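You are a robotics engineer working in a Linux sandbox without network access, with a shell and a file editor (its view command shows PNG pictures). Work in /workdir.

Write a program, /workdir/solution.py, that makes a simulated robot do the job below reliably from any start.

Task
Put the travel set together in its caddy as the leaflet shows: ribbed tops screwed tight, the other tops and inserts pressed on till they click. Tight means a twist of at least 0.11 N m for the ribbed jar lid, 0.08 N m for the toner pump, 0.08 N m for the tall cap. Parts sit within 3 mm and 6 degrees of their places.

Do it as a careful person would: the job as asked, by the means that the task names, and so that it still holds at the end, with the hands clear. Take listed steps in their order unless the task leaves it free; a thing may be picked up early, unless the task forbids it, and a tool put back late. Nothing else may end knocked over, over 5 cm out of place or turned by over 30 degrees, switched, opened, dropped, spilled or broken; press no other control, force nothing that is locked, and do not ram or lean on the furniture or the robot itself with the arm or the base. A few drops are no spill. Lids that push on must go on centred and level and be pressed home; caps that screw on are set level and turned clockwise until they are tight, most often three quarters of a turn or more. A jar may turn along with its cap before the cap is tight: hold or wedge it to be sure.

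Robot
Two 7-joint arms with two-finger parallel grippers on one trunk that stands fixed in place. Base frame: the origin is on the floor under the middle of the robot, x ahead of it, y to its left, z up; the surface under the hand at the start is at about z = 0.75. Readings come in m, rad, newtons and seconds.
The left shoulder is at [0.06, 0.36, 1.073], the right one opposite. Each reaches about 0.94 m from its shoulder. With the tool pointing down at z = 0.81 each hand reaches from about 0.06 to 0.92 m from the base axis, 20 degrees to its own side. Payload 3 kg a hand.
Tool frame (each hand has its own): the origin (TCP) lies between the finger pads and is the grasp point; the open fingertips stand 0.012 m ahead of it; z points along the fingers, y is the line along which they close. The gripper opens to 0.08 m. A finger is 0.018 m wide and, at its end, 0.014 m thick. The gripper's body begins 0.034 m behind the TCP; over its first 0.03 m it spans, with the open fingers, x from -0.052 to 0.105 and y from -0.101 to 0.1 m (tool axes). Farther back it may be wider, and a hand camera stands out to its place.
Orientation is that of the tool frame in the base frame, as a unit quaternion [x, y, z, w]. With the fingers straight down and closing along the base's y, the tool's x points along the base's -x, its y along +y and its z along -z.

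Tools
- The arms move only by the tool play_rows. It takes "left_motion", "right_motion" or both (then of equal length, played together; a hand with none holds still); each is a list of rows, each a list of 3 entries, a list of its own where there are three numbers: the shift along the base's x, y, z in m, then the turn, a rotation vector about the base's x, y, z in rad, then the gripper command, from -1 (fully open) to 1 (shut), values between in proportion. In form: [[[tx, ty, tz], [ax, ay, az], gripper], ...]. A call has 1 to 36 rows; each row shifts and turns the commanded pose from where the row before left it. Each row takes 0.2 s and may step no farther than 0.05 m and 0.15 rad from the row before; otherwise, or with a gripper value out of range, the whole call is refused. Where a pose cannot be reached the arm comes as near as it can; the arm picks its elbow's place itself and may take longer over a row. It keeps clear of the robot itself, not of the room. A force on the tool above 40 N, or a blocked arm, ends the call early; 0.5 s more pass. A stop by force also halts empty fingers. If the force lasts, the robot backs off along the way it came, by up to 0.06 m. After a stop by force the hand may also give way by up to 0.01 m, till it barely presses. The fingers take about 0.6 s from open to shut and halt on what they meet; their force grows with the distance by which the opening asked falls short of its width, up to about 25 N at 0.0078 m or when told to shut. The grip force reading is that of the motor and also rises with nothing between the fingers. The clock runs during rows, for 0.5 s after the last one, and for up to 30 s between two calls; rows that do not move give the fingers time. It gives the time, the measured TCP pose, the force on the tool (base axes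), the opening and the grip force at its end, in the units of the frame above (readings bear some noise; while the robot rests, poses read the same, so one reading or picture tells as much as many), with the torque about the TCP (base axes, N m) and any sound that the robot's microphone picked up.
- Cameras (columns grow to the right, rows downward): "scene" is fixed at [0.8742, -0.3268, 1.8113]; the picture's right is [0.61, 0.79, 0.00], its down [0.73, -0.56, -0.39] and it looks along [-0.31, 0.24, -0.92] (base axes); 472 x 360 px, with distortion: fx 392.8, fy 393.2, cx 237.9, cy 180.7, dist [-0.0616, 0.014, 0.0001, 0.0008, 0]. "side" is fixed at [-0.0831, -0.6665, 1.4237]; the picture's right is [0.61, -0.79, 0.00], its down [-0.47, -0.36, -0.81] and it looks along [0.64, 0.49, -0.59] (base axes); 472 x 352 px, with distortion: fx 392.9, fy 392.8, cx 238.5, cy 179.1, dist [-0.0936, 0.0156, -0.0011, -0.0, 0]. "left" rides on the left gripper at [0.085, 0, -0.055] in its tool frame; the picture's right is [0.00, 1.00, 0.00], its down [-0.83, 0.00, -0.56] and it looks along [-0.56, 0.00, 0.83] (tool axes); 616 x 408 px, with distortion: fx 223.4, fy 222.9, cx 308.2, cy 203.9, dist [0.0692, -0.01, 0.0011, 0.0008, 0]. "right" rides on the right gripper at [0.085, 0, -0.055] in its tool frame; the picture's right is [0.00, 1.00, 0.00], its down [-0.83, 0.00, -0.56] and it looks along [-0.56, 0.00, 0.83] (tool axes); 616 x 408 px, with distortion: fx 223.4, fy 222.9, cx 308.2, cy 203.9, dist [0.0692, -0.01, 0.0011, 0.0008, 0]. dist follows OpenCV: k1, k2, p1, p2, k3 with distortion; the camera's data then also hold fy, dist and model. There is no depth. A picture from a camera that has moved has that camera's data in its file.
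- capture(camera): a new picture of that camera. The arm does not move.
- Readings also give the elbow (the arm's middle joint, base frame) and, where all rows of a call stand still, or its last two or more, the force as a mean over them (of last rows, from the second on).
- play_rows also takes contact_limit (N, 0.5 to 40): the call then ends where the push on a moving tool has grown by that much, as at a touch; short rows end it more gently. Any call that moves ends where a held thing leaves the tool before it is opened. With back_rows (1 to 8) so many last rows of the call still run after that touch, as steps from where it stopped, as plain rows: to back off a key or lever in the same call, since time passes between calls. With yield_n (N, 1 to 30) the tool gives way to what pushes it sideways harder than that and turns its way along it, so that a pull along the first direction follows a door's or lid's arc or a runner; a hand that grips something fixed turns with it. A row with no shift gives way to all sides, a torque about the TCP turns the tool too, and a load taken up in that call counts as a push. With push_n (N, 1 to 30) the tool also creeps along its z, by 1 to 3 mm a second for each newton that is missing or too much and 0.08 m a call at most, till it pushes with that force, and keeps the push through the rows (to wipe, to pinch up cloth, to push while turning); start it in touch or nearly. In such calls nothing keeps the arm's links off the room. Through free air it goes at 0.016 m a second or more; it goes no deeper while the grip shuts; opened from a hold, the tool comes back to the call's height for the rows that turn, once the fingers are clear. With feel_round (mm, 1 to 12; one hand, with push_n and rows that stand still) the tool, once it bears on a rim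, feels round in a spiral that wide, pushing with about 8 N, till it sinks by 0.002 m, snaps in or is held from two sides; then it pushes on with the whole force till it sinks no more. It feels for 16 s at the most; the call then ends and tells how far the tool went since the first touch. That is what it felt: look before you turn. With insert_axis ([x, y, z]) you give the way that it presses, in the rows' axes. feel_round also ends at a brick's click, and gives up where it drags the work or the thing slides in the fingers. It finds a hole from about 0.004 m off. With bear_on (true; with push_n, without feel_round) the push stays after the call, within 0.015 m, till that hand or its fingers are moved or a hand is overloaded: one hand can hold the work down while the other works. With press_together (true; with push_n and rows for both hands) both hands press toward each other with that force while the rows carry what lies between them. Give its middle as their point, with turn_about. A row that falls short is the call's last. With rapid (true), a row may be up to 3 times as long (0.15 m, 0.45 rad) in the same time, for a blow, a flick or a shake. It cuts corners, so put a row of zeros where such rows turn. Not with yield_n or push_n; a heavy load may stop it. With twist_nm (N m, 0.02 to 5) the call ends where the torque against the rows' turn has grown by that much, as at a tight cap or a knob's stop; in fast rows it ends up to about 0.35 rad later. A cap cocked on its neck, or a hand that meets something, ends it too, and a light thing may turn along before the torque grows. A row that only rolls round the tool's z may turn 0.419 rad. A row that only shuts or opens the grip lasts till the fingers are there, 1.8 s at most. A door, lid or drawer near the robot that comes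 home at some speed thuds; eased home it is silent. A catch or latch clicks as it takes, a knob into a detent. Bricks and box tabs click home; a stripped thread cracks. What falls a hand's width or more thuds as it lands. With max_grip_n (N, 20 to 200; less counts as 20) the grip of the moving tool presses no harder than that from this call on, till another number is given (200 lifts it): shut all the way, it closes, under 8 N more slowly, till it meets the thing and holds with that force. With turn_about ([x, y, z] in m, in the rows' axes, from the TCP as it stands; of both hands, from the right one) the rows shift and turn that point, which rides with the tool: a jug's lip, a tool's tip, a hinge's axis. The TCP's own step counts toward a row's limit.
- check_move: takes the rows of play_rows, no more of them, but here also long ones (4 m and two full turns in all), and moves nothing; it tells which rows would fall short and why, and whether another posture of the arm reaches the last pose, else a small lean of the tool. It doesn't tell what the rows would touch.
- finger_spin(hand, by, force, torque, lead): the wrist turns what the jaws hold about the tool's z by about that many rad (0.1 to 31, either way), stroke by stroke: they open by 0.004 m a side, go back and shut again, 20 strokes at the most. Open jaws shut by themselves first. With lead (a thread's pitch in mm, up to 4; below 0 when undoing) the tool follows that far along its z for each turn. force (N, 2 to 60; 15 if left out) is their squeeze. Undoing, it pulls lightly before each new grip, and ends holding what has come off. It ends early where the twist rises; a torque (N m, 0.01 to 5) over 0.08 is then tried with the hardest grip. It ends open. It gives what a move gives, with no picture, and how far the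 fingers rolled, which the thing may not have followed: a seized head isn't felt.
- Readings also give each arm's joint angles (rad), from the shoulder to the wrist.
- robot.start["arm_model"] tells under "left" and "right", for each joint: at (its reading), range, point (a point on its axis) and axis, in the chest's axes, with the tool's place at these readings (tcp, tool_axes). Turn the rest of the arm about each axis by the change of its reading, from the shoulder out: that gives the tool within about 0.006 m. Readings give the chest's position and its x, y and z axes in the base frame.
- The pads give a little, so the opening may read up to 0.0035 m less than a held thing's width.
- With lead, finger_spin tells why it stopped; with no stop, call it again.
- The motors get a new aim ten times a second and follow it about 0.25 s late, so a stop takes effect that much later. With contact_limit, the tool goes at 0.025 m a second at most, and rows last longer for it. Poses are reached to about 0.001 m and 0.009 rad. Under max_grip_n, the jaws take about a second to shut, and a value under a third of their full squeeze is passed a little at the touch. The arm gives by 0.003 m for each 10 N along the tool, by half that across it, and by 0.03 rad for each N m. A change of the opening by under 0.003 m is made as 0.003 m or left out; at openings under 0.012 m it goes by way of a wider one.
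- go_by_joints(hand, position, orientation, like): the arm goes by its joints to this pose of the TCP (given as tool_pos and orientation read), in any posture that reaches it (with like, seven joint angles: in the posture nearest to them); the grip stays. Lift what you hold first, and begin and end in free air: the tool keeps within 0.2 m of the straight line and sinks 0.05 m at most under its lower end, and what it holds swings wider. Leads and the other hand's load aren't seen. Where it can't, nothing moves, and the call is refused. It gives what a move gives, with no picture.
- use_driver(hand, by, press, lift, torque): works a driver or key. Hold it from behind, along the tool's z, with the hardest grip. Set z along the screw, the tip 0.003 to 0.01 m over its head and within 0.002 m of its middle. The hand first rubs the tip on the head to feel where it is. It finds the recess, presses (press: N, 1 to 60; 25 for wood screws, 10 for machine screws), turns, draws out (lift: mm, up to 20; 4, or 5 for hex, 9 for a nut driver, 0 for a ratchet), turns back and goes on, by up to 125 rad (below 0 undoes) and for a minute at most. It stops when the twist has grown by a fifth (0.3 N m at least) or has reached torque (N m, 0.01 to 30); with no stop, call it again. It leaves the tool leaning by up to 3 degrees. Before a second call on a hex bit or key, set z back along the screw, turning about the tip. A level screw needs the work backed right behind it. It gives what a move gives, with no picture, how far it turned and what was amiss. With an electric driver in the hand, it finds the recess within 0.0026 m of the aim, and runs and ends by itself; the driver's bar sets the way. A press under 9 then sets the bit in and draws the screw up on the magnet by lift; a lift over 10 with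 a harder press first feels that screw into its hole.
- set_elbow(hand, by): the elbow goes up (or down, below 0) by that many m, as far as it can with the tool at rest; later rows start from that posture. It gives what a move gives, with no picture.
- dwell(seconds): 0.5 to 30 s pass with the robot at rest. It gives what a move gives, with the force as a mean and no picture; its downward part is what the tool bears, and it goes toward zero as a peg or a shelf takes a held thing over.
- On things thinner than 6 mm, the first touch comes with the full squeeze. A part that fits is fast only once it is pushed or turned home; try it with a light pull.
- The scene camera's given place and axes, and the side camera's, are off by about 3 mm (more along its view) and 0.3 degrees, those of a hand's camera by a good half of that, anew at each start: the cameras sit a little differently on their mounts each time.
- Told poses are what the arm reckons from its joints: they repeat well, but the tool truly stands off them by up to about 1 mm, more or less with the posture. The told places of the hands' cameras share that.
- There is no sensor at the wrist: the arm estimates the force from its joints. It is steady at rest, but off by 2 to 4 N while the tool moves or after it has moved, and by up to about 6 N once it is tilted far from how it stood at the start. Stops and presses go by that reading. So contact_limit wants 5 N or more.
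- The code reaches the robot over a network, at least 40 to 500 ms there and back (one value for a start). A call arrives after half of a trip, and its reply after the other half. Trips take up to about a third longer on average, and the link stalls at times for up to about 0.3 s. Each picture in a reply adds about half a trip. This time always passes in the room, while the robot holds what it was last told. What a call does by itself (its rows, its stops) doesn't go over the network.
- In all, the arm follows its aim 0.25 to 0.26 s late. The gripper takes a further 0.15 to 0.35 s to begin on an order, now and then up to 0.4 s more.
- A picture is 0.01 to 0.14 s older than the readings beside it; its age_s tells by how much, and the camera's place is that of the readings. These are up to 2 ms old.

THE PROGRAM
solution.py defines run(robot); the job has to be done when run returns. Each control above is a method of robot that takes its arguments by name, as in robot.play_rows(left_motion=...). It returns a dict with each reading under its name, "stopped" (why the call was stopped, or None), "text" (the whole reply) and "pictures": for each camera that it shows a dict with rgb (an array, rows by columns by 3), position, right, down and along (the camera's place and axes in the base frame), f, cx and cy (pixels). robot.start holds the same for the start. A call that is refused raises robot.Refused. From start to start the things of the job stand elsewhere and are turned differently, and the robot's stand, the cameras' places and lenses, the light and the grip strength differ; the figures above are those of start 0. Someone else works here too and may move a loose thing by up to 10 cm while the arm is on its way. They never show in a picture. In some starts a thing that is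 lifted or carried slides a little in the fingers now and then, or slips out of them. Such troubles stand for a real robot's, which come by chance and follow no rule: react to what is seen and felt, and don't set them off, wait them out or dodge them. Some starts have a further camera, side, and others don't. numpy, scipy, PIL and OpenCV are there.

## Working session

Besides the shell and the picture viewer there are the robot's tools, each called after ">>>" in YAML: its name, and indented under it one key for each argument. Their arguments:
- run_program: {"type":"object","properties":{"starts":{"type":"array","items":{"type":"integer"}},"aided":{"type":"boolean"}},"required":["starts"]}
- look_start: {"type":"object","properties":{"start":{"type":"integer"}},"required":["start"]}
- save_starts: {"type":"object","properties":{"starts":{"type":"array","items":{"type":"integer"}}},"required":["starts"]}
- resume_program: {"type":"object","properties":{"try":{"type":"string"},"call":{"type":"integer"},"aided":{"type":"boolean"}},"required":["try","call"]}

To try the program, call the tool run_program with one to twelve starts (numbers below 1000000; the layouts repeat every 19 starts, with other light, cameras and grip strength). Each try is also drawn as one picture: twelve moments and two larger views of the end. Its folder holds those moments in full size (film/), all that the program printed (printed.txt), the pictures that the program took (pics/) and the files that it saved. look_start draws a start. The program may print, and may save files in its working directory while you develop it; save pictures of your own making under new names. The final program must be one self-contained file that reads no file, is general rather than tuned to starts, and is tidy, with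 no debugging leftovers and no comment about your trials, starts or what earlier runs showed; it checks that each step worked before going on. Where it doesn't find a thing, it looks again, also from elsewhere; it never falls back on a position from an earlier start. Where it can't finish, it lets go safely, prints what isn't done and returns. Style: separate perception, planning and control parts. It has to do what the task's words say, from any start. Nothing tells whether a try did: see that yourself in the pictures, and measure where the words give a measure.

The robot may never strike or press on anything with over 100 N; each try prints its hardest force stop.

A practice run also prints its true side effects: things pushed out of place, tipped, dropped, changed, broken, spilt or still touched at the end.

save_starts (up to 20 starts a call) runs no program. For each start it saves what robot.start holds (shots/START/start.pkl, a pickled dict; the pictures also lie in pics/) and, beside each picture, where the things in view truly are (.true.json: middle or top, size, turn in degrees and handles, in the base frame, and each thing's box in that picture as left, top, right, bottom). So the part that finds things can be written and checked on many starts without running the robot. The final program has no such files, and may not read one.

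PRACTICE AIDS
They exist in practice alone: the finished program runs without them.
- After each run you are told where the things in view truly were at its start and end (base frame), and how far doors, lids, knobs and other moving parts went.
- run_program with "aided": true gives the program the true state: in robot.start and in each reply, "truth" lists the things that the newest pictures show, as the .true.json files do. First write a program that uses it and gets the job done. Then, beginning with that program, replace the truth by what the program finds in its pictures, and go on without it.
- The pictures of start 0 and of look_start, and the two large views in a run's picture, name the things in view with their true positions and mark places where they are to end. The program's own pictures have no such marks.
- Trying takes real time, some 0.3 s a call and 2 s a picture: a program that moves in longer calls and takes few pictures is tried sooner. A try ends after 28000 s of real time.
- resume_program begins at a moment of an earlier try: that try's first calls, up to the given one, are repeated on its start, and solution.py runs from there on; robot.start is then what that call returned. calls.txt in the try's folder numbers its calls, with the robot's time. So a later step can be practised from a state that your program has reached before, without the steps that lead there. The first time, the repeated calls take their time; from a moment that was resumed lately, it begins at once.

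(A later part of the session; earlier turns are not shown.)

View /workdir/tmp/a.png

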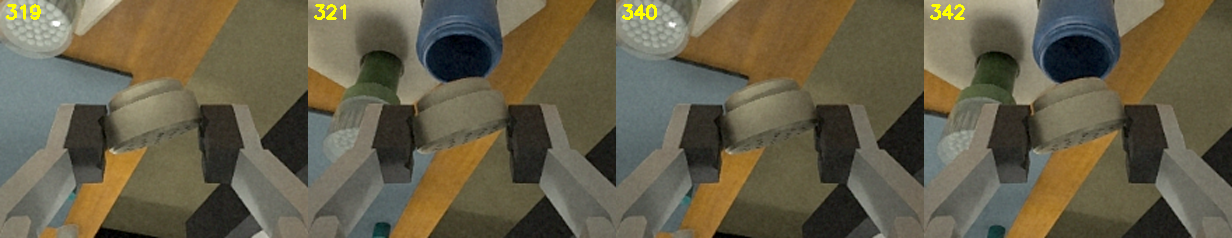

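```bash
cd /workdir && wc -l src/*.py
```

```text
   131 src/a_geometry.py
   186 src/b1_shapes.py
    71 src/b2_parts.py
    11 src/b3_gripper.py
    27 src/b4_colours.py
    59 src/b5_job.py
   103 src/c1_camera.py
   126 src/c2_fit.py
   180 src/c3_search.py
   177 src/c4_find.py
   127 src/c5_scene.py
   164 src/c6_observer.py
   114 src/d1_kinematics.py
   494 src/d2_planner.py
   164 src/e1_arm.py
   473 src/e2_assembler.py
  2607 total
```

```bash
cd /workdir && cat src/a_geometry.py src/b1_shapes.py src/b2_parts.py
```

```text
"""Puts the travel set together in its caddy.

The file has five parts: geometry, the models of the parts, perception, planning and control.
Poses are 4 x 4 matrices in the base frame. A part's origin is the middle of its foot and its z axis points to its top.
"""
import copy
import itertools
from dataclasses import dataclass, field
from functools import cache, cached_property

import cv2
import numpy as np
from scipy.spatial import cKDTree
from scipy.spatial.transform import Rotation

cv2.setNumThreads(1)

# ======================================================================================================================
# Geometry
# ======================================================================================================================

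MM = 1e-3
DEG = np.pi / 180
UP = np.array([0.0, 0.0, 1.0])
HANDS = ("left", "right")


def unit(v):
    v = np.asarray(v, float)
    return v / np.maximum(np.linalg.norm(v, axis=-1, keepdims=True), 1e-12)


def turn(rotvec):
    return Rotation.from_rotvec(rotvec).as_matrix()


def rotvec_of(R):
    return Rotation.from_matrix(R).as_rotvec()


def pose(R=None, p=(0, 0, 0)):
    T = np.eye(4)
    if R is not None:
        T[:3, :3] = R
    T[:3, 3] = p
    return T


def rigid(T):
    """The pose without the rounding errors that have gathered in its axes."""
    return pose(Rotation.from_matrix(T[:3, :3]).as_matrix(), T[:3, 3])


def inverse(T):
    return pose(T[:3, :3].T, -T[:3, :3].T @ T[:3, 3])


def apply(T, points):
    return np.asarray(points, float) @ T[:3, :3].T + T[:3, 3]


def shifted(T, by):
    return pose(T[:3, :3], T[:3, 3] + by)


def raised(T, by):
    return shifted(T, by * UP)


def backed_off(T, by):
    return shifted(T, -by * T[:3, 2])


def spun(T, count):
    """The pose turned about its own z axis in so many even steps."""
    return np.array([T @ pose(turn(angle * UP)) for angle in np.arange(count) * 2 * np.pi / count])


def turned_about(T, rotvec, pivot):
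    R = turn(rotvec)
    return pose(R @ T[:3, :3], R @ (T[:3, 3] - pivot) + pivot)


def swing(a, b):
    """The smallest rotation vector that takes direction a to direction b."""
    axis = np.cross(a, b)
    if np.linalg.norm(axis) < 1e-9 and np.dot(a, b) < 0:
        return np.pi * unit(np.cross(a, [0.3, 0.5, 0.8]))
    return unit(axis) * np.arctan2(np.linalg.norm(axis), np.dot(a, b))


def angle_between(a, b):
    return float(np.arccos(np.clip(np.dot(unit(a), unit(b)), -1, 1)))


def turn_between(A, B):
    return float(np.linalg.norm(rotvec_of(B[:3, :3] @ A[:3, :3].T)))


def differ(A, B):
    return np.abs(A - B).max() > 1e-4


def heading(v):
    return float(np.arctan2(v[1], v[0]))


def level(angle):
    return np.array([np.cos(angle), np.sin(angle), 0.0])


def wrapped(angle, period=2 * np.pi):
    return (angle + period / 2) % period - period / 2


def pointing_down(yaw=0.0, lean=0.0):
    """Tool axes with the fingers down. At yaw 0 the camera looks away from the robot; lean lowers its gaze."""
    return turn(yaw * UP) @ turn([0, lean, 0]) @ np.diag([-1.0, 1.0, -1.0])


def blend(A, B, t):
    """The pose a fraction t of the way from A to B."""
    return pose(turn(t * rotvec_of(B[:3, :3] @ A[:3, :3].T)) @ A[:3, :3], A[:3, 3] + t * (B[:3, 3] - A[:3, 3]))


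def box_distance(points, low, high):
    """Signed distance of points to an axis-parallel box."""
    d = np.maximum(low - points, points - high)
    return np.linalg.norm(np.maximum(d, 0), axis=-1) + np.minimum(d.max(-1), 0)


# ======================================================================================================================
# Models of the parts
# ======================================================================================================================


class Lathe:
    """A profile of (radius, height) in mm, swept round the z axis, or round a rectangular core for a square body.

    The profile runs from the underside up the outside to the top. A hollow lathe only lends its rims as edges.
    """

    CELL = 0.25 * MM
    BORDER = 6 * MM

    def __init__(self, profile, core=(0, 0), centre=(0, 0), hollow=False):
        self.profile = np.array(profile, float) * MM
        self.core, self.centre, self.hollow = np.array(core) * MM, np.array(centre) * MM, hollow
        steps = np.diff(self.profile, axis=0)
        self.lengths = np.linalg.norm(steps, axis=1)
        self.normals = unit(np.c_[steps[:, 1], -steps[:, 0]])
        self.radius = self.profile[:, 0].max()
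        self._field = None

    def perimeter(self, radius, spacing):
        """Points on the core and outward directions, about evenly spaced round a section of that radius."""
        count = max(3, int(round(np.pi / 2 * radius / spacing)))
        bases, ways = [], []
        for quarter in range(4):
            angles = (quarter + (np.arange(count) + 0.5) / count) * np.pi / 2
            arc = np.c_[np.cos(angles), np.sin(angles)]
            corner, following = self.core * np.sign(arc[0]), self.core * np.sign([-arc[0, 1], arc[0, 0]])
            flat = int(round(np.linalg.norm(following - corner) / spacing))
            bases += [np.tile(corner, (count, 1)), corner + np.outer((np.arange(flat) + 0.5) / max(flat, 1), following - corner)]
            ways += [arc, np.tile(level((quarter + 1) * np.pi / 2)[:2], (flat, 1))]
        return np.vstack(bases) + self.centre, np.vstack(ways)

    def distance(self, points):
        """Signed distance of points to the solid."""
        low = self.profile[:, 1].min() - self.BORDER
        if self._field is None:
            r, z = np.meshgrid(np.arange(0, self.radius + self.BORDER, self.CELL),
                               np.arange(low, self.profile[:, 1].max() + self.BORDER, self.CELL), indexing="ij")
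            outline = (np.vstack([self.profile, self.profile[::-1] * [-1, 1]]) / MM).astype(np.float32)
            inside = [cv2.pointPolygonTest(outline, (a, b), True) for a, b in zip(r.ravel() / MM, z.ravel() / MM)]
            self._field = -MM * np.array(inside, np.float32).reshape(r.shape)
        x = np.maximum(np.abs(points[..., 0] - self.centre[0]) - self.core[0], 0)
        y = np.maximum(np.abs(points[..., 1] - self.centre[1]) - self.core[1], 0)
        i, j = np.sqrt(x * x + y * y) / self.CELL, (points[..., 2] - low) / self.CELL
        ci, cj = np.minimum(i, self._field.shape[0] - 1), np.clip(j, 0, self._field.shape[1] - 1)
        return self._field[(ci + 0.5).astype(int), (cj + 0.5).astype(int)] + np.hypot(i - ci, j - cj) * self.CELL

    def surface(self, spacing):
        """Points on the surface, their normals and the area that each stands for."""
        points, normals, areas = [], [], []
        for a, b, normal, length in zip(self.profile[:-1], self.profile[1:], self.normals, self.lengths):
            rows = max(1, int(round(length / spacing)))
            for r, z in a + np.outer((np.arange(rows) + 0.5) / rows, b - a):
                bases, ways = self.perimeter(r, spacing)
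                points.append(np.c_[bases + r * ways, np.full(len(ways), z)])
                normals.append(np.c_[normal[0] * ways, np.full(len(ways), normal[1])])
                areas.append(np.full(len(ways), (2 * np.pi * r + 4 * self.core.sum()) * length / rows / len(ways)))
        if self.core.all():
            counts = np.ceil(2 * self.core / spacing).astype(int)
            face = (np.array(list(np.ndindex(*counts))) + 0.5) / counts * 2 * self.core - self.core
            for (_, z), way in ((self.profile[0], -UP), (self.profile[-1], UP)):
                points.append(np.c_[face, np.full(len(face), z)])
                normals.append(np.tile(way, (len(face), 1)))
                areas.append(np.full(len(face), 4 * self.core.prod() / len(face)))
        return np.vstack(points), np.vstack(normals), np.concatenate(areas)

    def filled(self):
        """The lathe with its bores closed."""
        heights = self.profile[:, 1]
        first, last = np.flatnonzero(heights == heights.min())[-1], heights.argmax()
        wall = [point for point in self.profile[first:last + 1] if point[0] > 0]
        return Lathe(np.array([(0, heights.min()), *wall, (0, heights.max())]) / MM, self.core / MM)

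    def lifted(self, by):
        return Lathe((self.profile + [0, by]) / MM, self.core / MM, self.centre / MM, self.hollow)

    def rims(self, spacing):
        """For the points round each corner of the profile: place, tangent, normals of both faces, convex, sharp."""
        rows = []
        for (r, z), before, after in zip(self.profile[1:-1], self.normals[:-1], self.normals[1:]):
            bases, ways = self.perimeter(r, spacing)
            ones = np.ones(len(ways))
            sharp = before @ after < 0.6 or (min(abs(before[1]), abs(after[1])) < 0.2 and before @ after < 0.8)
            rows.append(np.c_[bases + r * ways, z * ones, -ways[:, 1], ways[:, 0], 0 * ones,
                              before[0] * ways, before[1] * ones, after[0] * ways, after[1] * ones,
                              (before[0] * after[1] > before[1] * after[0]) * ones, sharp * ones])
        return np.vstack(rows)

    def limbs(self, eye, spacing):
        """Place, tangent and normal of points where the sight from the eye grazes the outer wall."""
        rows = []
        for a, b, (out, up), length in zip(self.profile[:-1], self.profile[1:], self.normals, self.lengths):
            if out < 0.1 or self.hollow:
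                continue
            count = max(1, int(round(length / spacing)))
            line = a + np.outer((np.arange(count) + 0.5) / count, b - a)
            for side in (-1, 1):
                base, way = self.centre, None
                for _ in range(3 if self.core.any() else 1):
                    sight = eye[:2] - base
                    cosine = (out * a[0] - up * (eye[2] - a[1])) / (out * np.hypot(*sight) + 1e-9)
                    way = level(heading(sight) + side * np.arccos(cosine))[:2] if abs(cosine) < 1 else None
                    if way is None:
                        break
                    base = self.centre + self.core * np.sign(way)
                if way is not None:
                    rows.append(np.c_[base + line[:, :1] * way, line[:, 1],
                                      np.tile([*(-up * way), out, *(out * way), up], (count, 1))])
        return rows


class Shape:
    """A body made of lathes. Its paint lists materials, each with the height in mm up to which it reaches."""

    def __init__(self, *lathes, paint, spacing=2.5 * MM):
        self.lathes, self.paint, self.spacing = lathes, paint, spacing
        self.solids = [lathe for lathe in lathes if not lathe.hollow]
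        self.height = max(lathe.profile[:, 1].max() for lathe in self.solids)
        self.half_width = max(lathe.radius + lathe.core.max() for lathe in self.solids)
        self.radius = max(lathe.radius + np.linalg.norm(lathe.core) for lathe in self.solids)
        self.square = self.solids[0].core.any()
        self.bore = self.solids[0].profile[1, 0] * (self.solids[0].profile[0, 1] > 0)
        self.middle = np.array([0, 0, self.height / 2])
        self.reach = np.hypot(self.radius, self.height / 2)
        self.rims = np.vstack([lathe.rims(spacing) for lathe in lathes])
        self.points, self.normals, self.areas, self.coats = self.skin(1.6 * spacing)
        self.heart = self.areas @ self.points / self.areas.sum()
        self.cloud = np.vstack([self.rims[self.rims[:, 12] > 0, :3], self.points])

    def skin(self, spacing):
        """Points on the outside, with their normals, the areas that they stand for and their places in the paint."""
        filled = [lathe.filled() for lathe in self.solids]
        points, normals, areas = map(np.concatenate, zip(*(lathe.surface(spacing) for lathe in filled)))
        outer = np.min([lathe.distance(points + 0.8 * MM * normals) for lathe in filled], axis=0) > 0.3 * MM
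        coats = np.searchsorted([top for _, top in self.paint[:-1]], points[outer, 2] / MM)
        return points[outer], normals[outer], areas[outer], coats

    @cached_property
    def sparse_skin(self):
        return self.skin(np.sqrt(self.areas.sum() / (150 if self.reach < 0.1 else 500)))

    @cached_property
    def sparse_cloud(self):
        """Points on the outside, close enough together for no finger to fit between them."""
        cell = 4 * MM if self.reach < 0.1 else 9 * MM
        return self.cloud[np.unique(np.round(self.cloud / cell), axis=0, return_index=True)[1]]

    def width(self, height, within):
        """The greatest width near a height."""
        return 2 * self.cloud[np.abs(self.cloud[:, 2] - height) < within, 1].max(initial=0)

    def distance(self, points):
        return np.min([lathe.distance(points) for lathe in self.solids], axis=0)

    def hides(self, points, eye, margin=-0.2 * MM, step=1.0 * MM, skip=0.8 * MM):
        """Which points the body hides from the eye (all in its own frame)."""
        ways = unit(eye - points)
        along = ((self.middle - points) * ways).sum(1)
        spare = (self.reach + 2 * MM) ** 2 - ((self.middle - points) ** 2).sum(1) + along ** 2
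        half = np.sqrt(np.maximum(spare, 0))
        near = np.flatnonzero((spare > 0) & (along + half > skip))
        hidden = np.zeros(len(points), bool)
        if len(near):
            first = np.maximum(along - half, skip)[near, None]
            fractions = np.linspace(0, 1, int(np.clip(1.5 * self.reach / step, 8, 40))) ** 1.5
            reach = first + ((along + half)[near, None] - first) * fractions
            hidden[near] = (self.distance(points[near, None] + reach[..., None] * ways[near, None]) < margin).any(1)
        return hidden

    def edges(self, eye):
        """The edges seen from the eye: places, tangents, outward normals, and which are outlines, not creases."""
        place, tangent, before, after = (self.rims[:, i:i + 3] for i in (0, 3, 6, 9))
        sight = eye - place
        faces_before, faces_after = (before * sight).sum(1) > 0, (after * sight).sum(1) > 0
        outline = (faces_before != faces_after) & (self.rims[:, 12] > 0)
        crease = (self.rims[:, 13] > 0) & (self.rims[:, 12] > 0) & faces_before & faces_after
        keep = outline | crease
        rows = np.vstack([np.c_[place, tangent, unit(before + after)][keep]]
                         + [limb for lathe in self.lathes for limb in lathe.limbs(eye, self.spacing)])
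        is_outline = np.r_[outline[keep], np.ones(len(rows) - keep.sum(), bool)]
        seen = ~self.hides(rows[:, :3], eye)
        return rows[seen, :3], rows[seen, 3:6], rows[seen, 6:], is_outline[seen]


def cap(radius, height, bore, depth, bevel, dome=0.0):
    """A cap that is open below, with a bevelled and perhaps domed top."""
    crown = [(0.5 * radius, height - 0.25 * dome)] if dome else []
    return Lathe([(0, depth), (bore, depth), (bore, 0), (radius, 0), (radius, height - dome - bevel),
                  (radius - bevel, height - dome), *crown, (0, height)])


def body(half, corner, height, foot, shoulder):
    """A square body with rounded corners and a bevelled foot and shoulder; without a corner, a round one."""
    corner = corner or half
    return Lathe([(0, 0), (corner - foot, 0), (corner, foot), (corner, height - shoulder), (corner - shoulder, height),
                  (0, height)], core=(half - corner, half - corner))


def tube(foot, top, radius, bore, floor):
    return Lathe([(0, foot), (radius, foot), (radius, top), (bore, top), (bore, floor), (0, floor)])


def steps(*sections):
    """Cylinders on top of each other, each given by its radius and the height of its top."""
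    feet = [0] + [top for _, top in sections]
    return Lathe([(0, 0), *((r, z) for (r, top), foot in zip(sections, feet) for z in (foot, top)), (0, feet[-1])])


def well(name, radius, flat=0):
    return Lathe([(radius + 3, 22.4), (radius, 22.4), (radius, 6)], (flat, flat), WELLS[name], hollow=True)


def painted(material, *lathes, **more):
    return Shape(*lathes, paint=[(material, None)], **more)


TABLE = 0.75
MAT = 0.756
WELL_FLOOR = 6 * MM
WELLS = {"toner bottle": (-68, 34), "roller bottle": (0, 34), "talc shaker": (68, 34),
         "square jar": (-68, -34), "lip balm": (0, -34), "brush handle": (68, -34)}

SHAPES = {
    "caddy": painted("cream", Lathe([(0, 0), (3.5, 0), (3.6, 21.8), (0, 22.4)], core=(101, 64)),
                     well("toner bottle", 9.1, 9.5), well("roller bottle", 18.3), well("talc shaker", 19.7),
                     well("square jar", 11.8, 12.9), well("lip balm", 10.7), well("brush handle", 12.7), spacing=4 * MM),
    "leaflet": painted("paper", Lathe([(0, 0), (1, 0), (1, 298), (0, 298)], core=(0.01, 208)), spacing=10 * MM),
    "basket": Shape(Lathe([(0, 0), (29, 0), (40, 62.2), (0, 64)], core=(125, 91.9)), paint=[("wicker", 60), ("wares", None)],
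                    spacing=10 * MM),
    "mat": painted("mat", Lathe([(0, 0), (1, 0), (1, 6), (0, 6)], core=(118.2, 133.3)), spacing=8 * MM),
    "pump stand": painted("mat", tube(0, 61, 13.3, 5.8, 5)),
    "square jar": painted("maroon", body(23.6, 10.9, 31.9, 0.9, 0.5), tube(28, 40.7, 19.5, 16.9, 33)),
    "toner bottle": painted("teal", body(17.4, 7.1, 71.5, 0.8, 0.3), tube(70, 83.6, 9.1, 7.2, 75)),
    "jar lid": painted("pink", cap(23.8, 23, 21, 20, 0.3, 0.3)),
    "talc shaker": painted("navy", body(18.9, 0, 55.4, 0.6, 2.6), tube(54, 65.2, 15.3, 13.5, 59)),
    "roller bottle": painted("orange", body(17.2, 0, 55.4, 0.9, 0.3), tube(52, 64.6, 13.1, 11.1, 57)),
    "tall cap": painted("peach", cap(17.2, 37, 15, 33, 1.9, 1.1)),
    "talc cap": painted("sky", cap(18.7, 21.3, 16.3, 19, 0.8, 1)),
    "cream refill": Shape(body(16.4, 0, 46.8, 1.6, 0.3), paint=[("white", 46), ("pink", None)]),
    "brush handle": painted("green", body(11.8, 0, 45.5, 0.5, 0.8), tube(43, 53.8, 2.5, 0.1, 50)),
    "brush head": Shape(steps((15.9, 8.5), (13.6, 12.5), (12.1, 24.1)), paint=[("green", 14), ("bristle", None)]),
    "lip balm": Shape(body(9.7, 0, 32.2, 0.9, 0.8), steps((8.1, 43.9), (6.7, 49)), paint=[("yellow", 46), ("wax", None)]),
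    "toner pump": painted("white", steps((1.8, 44.7), (4.3, 57.9), (13.6, 74.1), (10.8, 79.6), (2.2, 89))),
    "sifter": painted("cream", steps((12.8, 5.3), (15.9, 14.7))),
    "balm cap": painted("yellow", cap(10.2, 23, 8.8, 20, 0.6), spacing=2 * MM),
    "pump button": painted("teal", cap(8.8, 14.5, 2.7, 9, 0.6, 0.6), spacing=2 * MM),
    "roller ball": painted("white", Lathe([(10 * np.sin(a).round(6), 10 - 10 * np.cos(a)) for a in np.linspace(0, np.pi, 15)]),
                           spacing=2 * MM),
    "ball holder": painted("grey", steps((10.3, 10)), tube(7.3, 19.7, 12.9, 10.5, 12), spacing=2 * MM),
    "wide cover": Shape(cap(15.8, 25.2, 14.6, 20, 0.4), paint=[("haze", 22), ("frost", None)]),
    "narrow cover": Shape(cap(13, 24.7, 12.1, 22, 0.4), paint=[("haze", 24), ("frost", None)]),
}
SHAPES["left mat"] = SHAPES["right mat"] = SHAPES["mat"]
```

```bash
cd /workdir && cat src/b3_gripper.py src/b4_colours.py src/b5_job.py src/c1_camera.py src/c2_fit.py
```

```text
def gripper_boxes(opening):
    """Lower and upper corners of boxes that make up a gripper, in its tool frame; the two fingertips come first."""
    half = opening / MM / 2
    finger = [(-9, half, -7, 9, half + 14, 12), (-10, half + 7, -20, 10, half + 22, -7), (-11, half + 3, -34, 11, half + 27, -20)]
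    boxes = [box for x0, y0, z0, x1, y1, z1 in finger for box in ((x0, y0, z0, x1, y1, z1), (x0, -y1, z0, x1, -y0, z1))]
    boxes += [(-21, -101, -105, 21, 101, -34), (-32, -32, -107, 32, 32, -60), (-52, -17, -80, -21, 17, -43),
              (75, -16, -82, 110, 16, -48), (30, -16, -100, 100, 16, -72), (-44, -44, -160, 44, 44, -107),
              (-28, -90, -150, 28, 0, -110)]
    return np.array(boxes, float).reshape(-1, 2, 3) * MM


# The look of each material as one or two clouds of tones (redness, blueness, brightness), all in hundredths:
# their middle, their spreads, and the correlations red-blue, red-bright and blue-bright.
MATERIALS = {
    "bristle": [(1, -11, 500, 3, 3, 23, 24, 33, 45)],
    "cream": [(9, -27, 431, 7, 8, 24, -88, -22, 35), (5, -20, 513, 2, 3, 19, -39, -24, 37)],
    "frost": [(2, -12, 492, 5, 6, 13, -88, -35, 37), (-6, -5, 496, 2, 2, 14, -17, 19, -1)],
    "green": [(-31, -42, 392, 8, 11, 23, -45, 29, -2), (-26, -38, 460, 10, 11, 23, 92, 55, 54)],
    "grey": [(16, -26, 417, 7, 12, 39, -89, -60, 53), (-3, -3, 444, 3, 3, 40, -40, 31, -2)],
    "haze": [(6, -16, 480, 6, 8, 19, -92, -56, 55), (-8, -3, 463, 3, 3, 12, -66, 20, -12)],
    "maroon": [(61, 4, 423, 15, 4, 45, 47, -74, -36)],
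    "mat": [(-14, 3, 463, 2, 2, 19, -11, -5, 11)],
    "navy": [(-34, 27, 403, 10, 7, 37, -87, 58, -58)],
    "orange": [(90, -85, 326, 10, 16, 24, 52, -75, -62), (58, -56, 426, 8, 12, 30, -85, -37, 21)],
    "paper": [(11, -25, 464, 10, 9, 22, -17, 3, -9), (4, -12, 511, 2, 2, 17, -34, -21, 36)],
    "peach": [(38, -44, 426, 6, 8, 25, -89, 36, -27), (35, -44, 492, 5, 7, 20, -82, -55, 46)],
    "pink": [(37, -2, 430, 5, 4, 23, -61, 47, -15), (31, -1, 511, 6, 2, 17, 21, -37, -1)],
    "sky": [(-21, 16, 491, 3, 3, 31, -65, 49, -35)],
    "teal": [(-65, -4, 404, 18, 4, 38, -38, 42, 3)],
    "wares": [(2, -12, 487, 3, 4, 50, -46, -57, 50), (13, 23, 497, 7, 16, 26, 95, -63, -62)],
    "wax": [(7, -26, 519, 4, 7, 23, -78, -57, 68)],
    "white": [(1, -10, 462, 4, 4, 23, -70, 26, -26), (1, -9, 519, 2, 3, 21, -34, 3, 19)],
    "wicker": [(16, -25, 384, 5, 9, 38, -68, -78, 65)],
    "wood": [(37, -93, 411, 3, 14, 31, -65, -3, 14), (37, -90, 449, 3, 13, 16, -56, -26, 17)],
    "yellow": [(19, -94, 415, 5, 21, 23, -82, -2, 1), (16, -86, 490, 3, 23, 19, -73, -49, 42)],
}


@dataclass
class Step:
    """Where a part goes and how it is handled. Lengths are given in mm and kept in m."""

    onto: str  # what it goes into or onto
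    fit: str  # "loose", "click" or "screw"
    seat: float  # the height of its foot above the foot of that
    travel: float  # how far above its seat it is let go, or meets its catch or its thread
    width: float  # its width where it is held
    hold: float  # the height of the TCP above its foot when it is held from above
    turns: float = 0.0  # the length of its thread

    def __post_init__(self):
        self.seat, self.travel, self.width, self.hold = np.array([self.seat, self.travel, self.width, self.hold]) * MM


# In the order of the leaflet.
STEPS = {
    "brush handle": Step("caddy", "loose", 6, 0, 23.6, 38),
    "lip balm": Step("caddy", "loose", 6, 0, 19.4, 32),
    "square jar": Step("caddy", "loose", 6, 0, 47.2, 33),
    "brush head": Step("brush handle", "click", 45.5, 6.5, 31.2, 15),
    "cream refill": Step("square jar", "loose", 3.5, 4, 32.8, 48),
    "wide cover": Step("brush head", "click", 3.5, 1.5, 31.6, 20),
    "balm cap": Step("lip balm", "click", 31.6, 1.5, 20.4, 19),
    "jar lid": Step("square jar", "screw", 32.3, 3.4, 47.6, 19, 1.25),
    "talc shaker": Step("caddy", "loose", 6, 0, 37.8, 45),
    "roller bottle": Step("caddy", "loose", 6, 0, 34.4, 45),
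    "toner bottle": Step("caddy", "loose", 6, 0, 34.8, 60),
    "sifter": Step("talc shaker", "click", 59.8, 1, 31.8, 20),
    "ball holder": Step("roller bottle", "click", 56.7, 6.2, 25.8, 22),
    "toner pump": Step("toner bottle", "screw", 14, 4.5, 27.2, 75, 1.5),
    "talc cap": Step("talc shaker", "click", 59.8, 1.2, 37.4, 18),
    "roller ball": Step("ball holder", "loose", 10, 5, 20, 19),
    "pump button": Step("toner pump", "click", 79.2, 1.2, 17.6, 16),
    "tall cap": Step("roller bottle", "screw", 56, 3.5, 34.4, 29, 1.25),
    "narrow cover": Step("toner pump", "click", 73.8, 1.4, 26, 20),
}


def carriers(name):
    """The part and those that carry it, down to the one that stands in the caddy."""
    onto = STEPS[name].onto
    return [name] + ([] if onto == "caddy" else carriers(onto))


@cache
def stacked(names):
    """One shape for parts that have been put together; the first of them stands in the caddy."""
    lifts = [sum(STEPS[part].seat for part in carriers(name)[:-1]) for name in names]
    return Shape(*(lathe.lifted(lift) for name, lift in zip(names, lifts) for lathe in SHAPES[name].lathes),
                 paint=SHAPES[names[0]].paint)


FIXTURES = ("left mat", "right mat", "leaflet", "basket", "caddy", "pump stand")


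# ======================================================================================================================
# Perception
# ======================================================================================================================

CAMERA_MOUNT = pose(turn([0, -0.5972, 0]) @ turn([0, 0, np.pi / 2]), [0.085, 0, -0.055])


class View:
    """One picture of a hand's camera, with the pose of the tool and the shape and grip pose of what it held."""

    def __init__(self, picture, hand, opening, mount=CAMERA_MOUNT, load=None):
        self.rgb = picture["rgb"]
        self.hand, self.opening, self.load = hand, opening, load
        u, _, v = np.linalg.svd(np.array([picture["right"], picture["down"], picture["along"]], float).T)
        self.tool = pose(u @ v, picture["position"]) @ inverse(CAMERA_MOUNT)
        self.mount = mount
        self.focal = np.array([picture["f"], picture.get("fy", picture["f"])])
        self.centre = np.array([picture["cx"], picture["cy"]])
        self.distortion = np.array(picture.get("dist", np.zeros(5)), float)
        self.gain = np.ones(3, np.float32)

    @cached_property
    def image(self):
        return self.rgb.astype(np.float32)

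    @cached_property
    def tones(self):
        """Redness, blueness and brightness of each pixel, on a logarithmic scale."""
        logs = cv2.log(cv2.GaussianBlur(self.image, (3, 3), 0.6) * self.gain + 8)
        return cv2.transform(logs, np.array([[1, -1, 0], [0, -1, 1], [1 / 3, 1 / 3, 1 / 3]]))

    @property
    def camera(self):
        return self.tool @ self.mount

    @property
    def eye(self):
        return self.camera[:3, 3]

    def recalibrate(self, mount, gain):
        self.mount, self.gain = mount, gain
        self.__dict__.pop("tones", None)

    def from_tool(self):
        """The same picture with the tool's frame as its world, for looking at the hand and what it holds."""
        view = copy.copy(self)
        view.tool, view.load = np.eye(4), None
        return view

    def pixels(self, local):
        """Pixels of points given in the camera's frame; points far outside the view come out far outside, too."""
        depth = np.maximum(local[..., 2], 1e-3)
        x, y = local[..., 0] / depth, local[..., 1] / depth
        k1, k2, p1, p2, k3 = self.distortion
        r2 = np.minimum(x * x + y * y, 3.0)
        radial = 1 + r2 * (k1 + r2 * (k2 + r2 * k3))
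        bent = [x * radial + 2 * p1 * x * y + p2 * (r2 + 2 * x * x), y * radial + p1 * (r2 + 2 * y * y) + 2 * p2 * x * y]
        return np.clip(np.stack(bent, -1) * self.focal + self.centre, -3e3, 3e3)

    def project(self, points):
        return self.pixels(apply(inverse(self.camera), points))

    def rays(self, pixels):
        matrix = np.array([[self.focal[0], 0, self.centre[0]], [0, self.focal[1], self.centre[1]], [0, 0, 1]])
        flat = cv2.undistortPointsIter(np.asarray(pixels, float).reshape(-1, 1, 2), matrix, self.distortion, None, None,
                                       (cv2.TERM_CRITERIA_COUNT, 20, 0)).reshape(-1, 2)
        return unit(np.c_[flat, np.ones(len(flat))] @ self.camera[:3, :3].T)

    def framed(self, pixels, border=3):
        rows, columns = self.rgb.shape[:2]
        u, v = pixels[..., 0], pixels[..., 1]
        return (u > border) & (u < columns - border) & (v > border + 3) & (v < rows - border)


def sample(image, pixels):
    """The image's values at the pixels, interpolated."""
    flat = pixels.reshape(-1, 2).astype(np.float32)
    spare = -len(flat) % 256
    grid = np.vstack([flat, np.zeros((spare + 256 * (len(flat) == 0), 2), np.float32)]).reshape(-1, 256, 2)
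    values = cv2.remap(image, grid, None, cv2.INTER_LINEAR, borderMode=cv2.BORDER_REPLICATE)
    return values.reshape((-1,) + image.shape[2:])[:len(flat)].reshape(pixels.shape[:-1] + image.shape[2:])


def edge_profiles(image, pixels, normals, reach):
    """Offsets along the normals, the pixels there, and the relative contrast of an edge at each."""
    offsets = np.arange(-reach - 1, reach + 1.01, 0.5)
    lines = pixels[:, None] + offsets[:, None] * normals[:, None]
    aside = (normals[:, ::-1] * [1, -1])[:, None]
    values = (sample(image, lines - aside) + sample(image, lines) + sample(image, lines + aside)) / 3
    slope = values[:, 4:] + values[:, 3:-1] - values[:, 1:-3] - values[:, :-4]
    scale = values.mean(1, keepdims=True)
    scale = 0.5 * scale + 0.5 * scale.mean(2, keepdims=True) + 12
    return offsets[2:-2], lines[:, 2:-2], np.sqrt(((slope / scale) ** 2).mean(2)) / 3


def edge_peaks(offsets, contrast):
    """The contrast where it has a local peak (else 0), and the peaks' offsets to a fraction of a pixel."""
    left, middle, right = contrast[:, :-2], contrast[:, 1:-1], contrast[:, 2:]
    peak = (middle >= left) & (middle > right)
    shift = 0.25 * (right - left) / np.maximum(2 * middle - left - right, 1e-6)
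    return np.where(peak, middle, 0), offsets[1:-1] + np.where(peak, shift, 0)




@dataclass
class Fit:
    """A fitted pose, the share of the expected edges that were found there, and the number of edge points in view."""

    pose: np.ndarray
    support: float = 0.0
    points: int = 0
    spread: np.ndarray = None
    fill: float = 0.0
    worth: float = 0.0


def behind_fingers(view, points, margin=1.5 * MM):
    """Which points the view's own gripper hides, or the part in it."""
    to_tool = inverse(view.tool)
    eye, local = view.mount[:3, 3], apply(to_tool, points)
    boxes = gripper_boxes(view.opening)[:7] + margin * np.array([-1, 1])[:, None]
    with np.errstate(divide="ignore", invalid="ignore"):
        crossings = (boxes[None] - eye) / (local - eye)[:, None, None]
    enter, leave = crossings.min(2).max(2), crossings.max(2).min(2)
    hidden = ((enter < leave) & (leave > 0) & (enter < 1)).any(1)
    if view.load:
        shape, back = view.load[0], inverse(view.load[1])
        hidden |= shape.hides(apply(back, local), apply(back, eye), 2 * margin)
    return hidden


def in_sight(view, points, others=(), margin=1.0 * MM):
    """Which points are in the picture and hidden neither by the gripper nor by the other (shape, pose) pairs."""
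    seen = view.framed(view.project(points)) & ~behind_fingers(view, points)
    if seen.any():
        middle = points[seen].mean(0)
        size, way = np.linalg.norm(points[seen] - middle, axis=1).max(), view.eye - middle
        for shape, T in others:
            offset = apply(T, shape.middle) - middle
            if np.linalg.norm(offset - np.clip(offset @ way / (way @ way), 0, 1) * way) < size + shape.reach:
                back = inverse(T)
                seen[seen] = ~shape.hides(apply(back, points[seen]), apply(back, view.eye), margin, skip=2 * margin + MM)
    return seen


def visible_edges(shape, T, view, others):
    places, tangents, _, outline = shape.edges(apply(inverse(T), view.eye))
    seen = in_sight(view, apply(T, places), others) if others is not None else slice(None)
    return places[seen], tangents[seen], outline[seen]


def match_edges(view, points, tangents, reach):
    """For points on edges of a model: how far off the picture's edge is, its contrast, and how the distance changes
    as the points move (pixels per m), with the length in pixels that each point stands for."""
    pixels = view.project(points)
    slopes = (view.project(points[:, None] + 1e-4 * np.eye(3)) - pixels[:, None]) / 1e-4
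    along = np.einsum("ni,nij->nj", tangents, slopes)
    across = unit(along)[:, ::-1] * [1, -1]
    offsets, _, contrast = edge_profiles(view.image, pixels, across, reach)
    peaks, at = edge_peaks(offsets, contrast)
    best = (np.minimum(peaks, 0.25) * np.exp(-(at / reach) ** 2)).argmax(1)[:, None]
    gap, contrast = np.take_along_axis(at, best, 1)[:, 0], np.take_along_axis(peaks, best, 1)[:, 0]
    return gap, contrast, np.einsum("nij,nj->ni", slopes, across), np.linalg.norm(along, axis=1)


def stiffness(shift, tilt, axes=np.eye(3)):
    """How firmly a fit is tied to its prior pose, given the expected errors along and about the axes."""
    frame = np.kron(np.eye(2), axes)
    return frame @ np.diag(1 / np.r_[np.ones(3) * shift, np.ones(3) * tilt] ** 2) @ frame.T


def fit_pose(shape, prior, views, tie, others=(), reaches=(6, 4, 3, 2, 2), start=None, pivot=None):
    """Moves a shape until its edges lie on those in the pictures. The tie holds its pivot (its foot) near the prior."""
    T = prior if start is None else start
    pivot = np.zeros(3) if pivot is None else pivot
    for step, reach in enumerate(reaches):
        if step % 3 == 0:
            edges = [(view, *visible_edges(shape, T, view, others)[:2]) for view in views]
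            edges = [edge for edge in edges if len(edge[1]) > 5]
            if not edges:
                return Fit(T)
        centre, rows = apply(T, pivot), []
        for view, places, tangents in edges:
            points = apply(T, places)
            gap, contrast, slope, length = match_edges(view, points, tangents @ T[:3, :3].T, reach)
            rows.append(np.c_[gap, contrast, np.minimum(length * shape.spacing / 4, 1), slope, np.cross(points - centre, slope)])
        rows = np.vstack(rows)
        gap, found, share, J = rows[:, 0], np.clip(rows[:, 1] / 0.05 - 0.3, 0, 1), rows[:, 2], rows[:, 3:]
        error = np.r_[apply(prior, pivot) - centre, rotvec_of(prior[:3, :3] @ T[:3, :3].T)]
        move, scale = np.zeros(6), 0.3 * reach
        for _ in range(4):
            weights = share * found / (1 + ((gap - J @ move) / scale) ** 2) ** 2 / (2 * scale) ** 2
            information = (J.T * weights) @ J + tie
            move = np.linalg.solve(information, (J.T * weights) @ gap + tie @ error)
        T = shifted(turned_about(T, move[3:], centre), move[:3])
    close = np.exp(-0.5 * ((gap - J @ move) / 0.8) ** 2)
    return Fit(T, float((share * found * close).sum() / share.sum()), len(gap), np.sqrt(np.diag(np.linalg.inv(information))))


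class PadEdges:
    """The straight edges of the two finger pads that the hand's own camera sees, in the tool frame."""

    spacing = 1.0 * MM
    SIZE = (7.5, -4.7, 10.5, 2.0, 10.1, 8.92, -6.2)

    def __init__(self, opening):
        side, rear, tip, inner, outer, link, far = self.SIZE
        lines = [((side, inner, tip), (side, outer, tip)), ((side, outer, tip), (side, outer, rear)),
                 ((side, link, rear), (-side, link, rear)), ((-side, link, far), (-side, inner, far))]
        places, tangents = [], []
        for (a, b), mirror in itertools.product(np.array(lines) * MM + [0, opening / 2, 0], ([1, 1, 1], [1, -1, 1])):
            places.append(np.linspace(a, b, 12)[2:-2] * mirror)
            tangents.append(np.tile(unit(b - a) * mirror, (8, 1)))
        self.places, self.tangents = np.vstack(places), np.vstack(tangents)

    def edges(self, _eye):
        return self.places, self.tangents, None, np.ones(len(self.places), bool)


def find_mount(views):
    """Where a camera truly sits on its gripper, from pictures with equally open fingers; and how well they fit."""
    view = views[0].from_tool()
    view.image, view.mount = np.mean([v.image for v in views], 0), CAMERA_MOUNT
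    tie, pads = stiffness(3 * MM, [0.002, 0.002, 0.004], CAMERA_MOUNT[:3, :3]), PadEdges(view.opening)
    fits = [fit_pose(pads, np.eye(4), [view], tie, None, (7, 5, 4, 3, 2, 2, 1.5), pose(None, shift), view.eye)
            for shift in [np.zeros(3), *(3 * MM * CAMERA_MOUNT[:3, :2].T), *(-3 * MM * CAMERA_MOUNT[:3, :2].T)]]
    best = max(fits, key=lambda fit: fit.support)
    return inverse(best.pose) @ CAMERA_MOUNT, best.support
```

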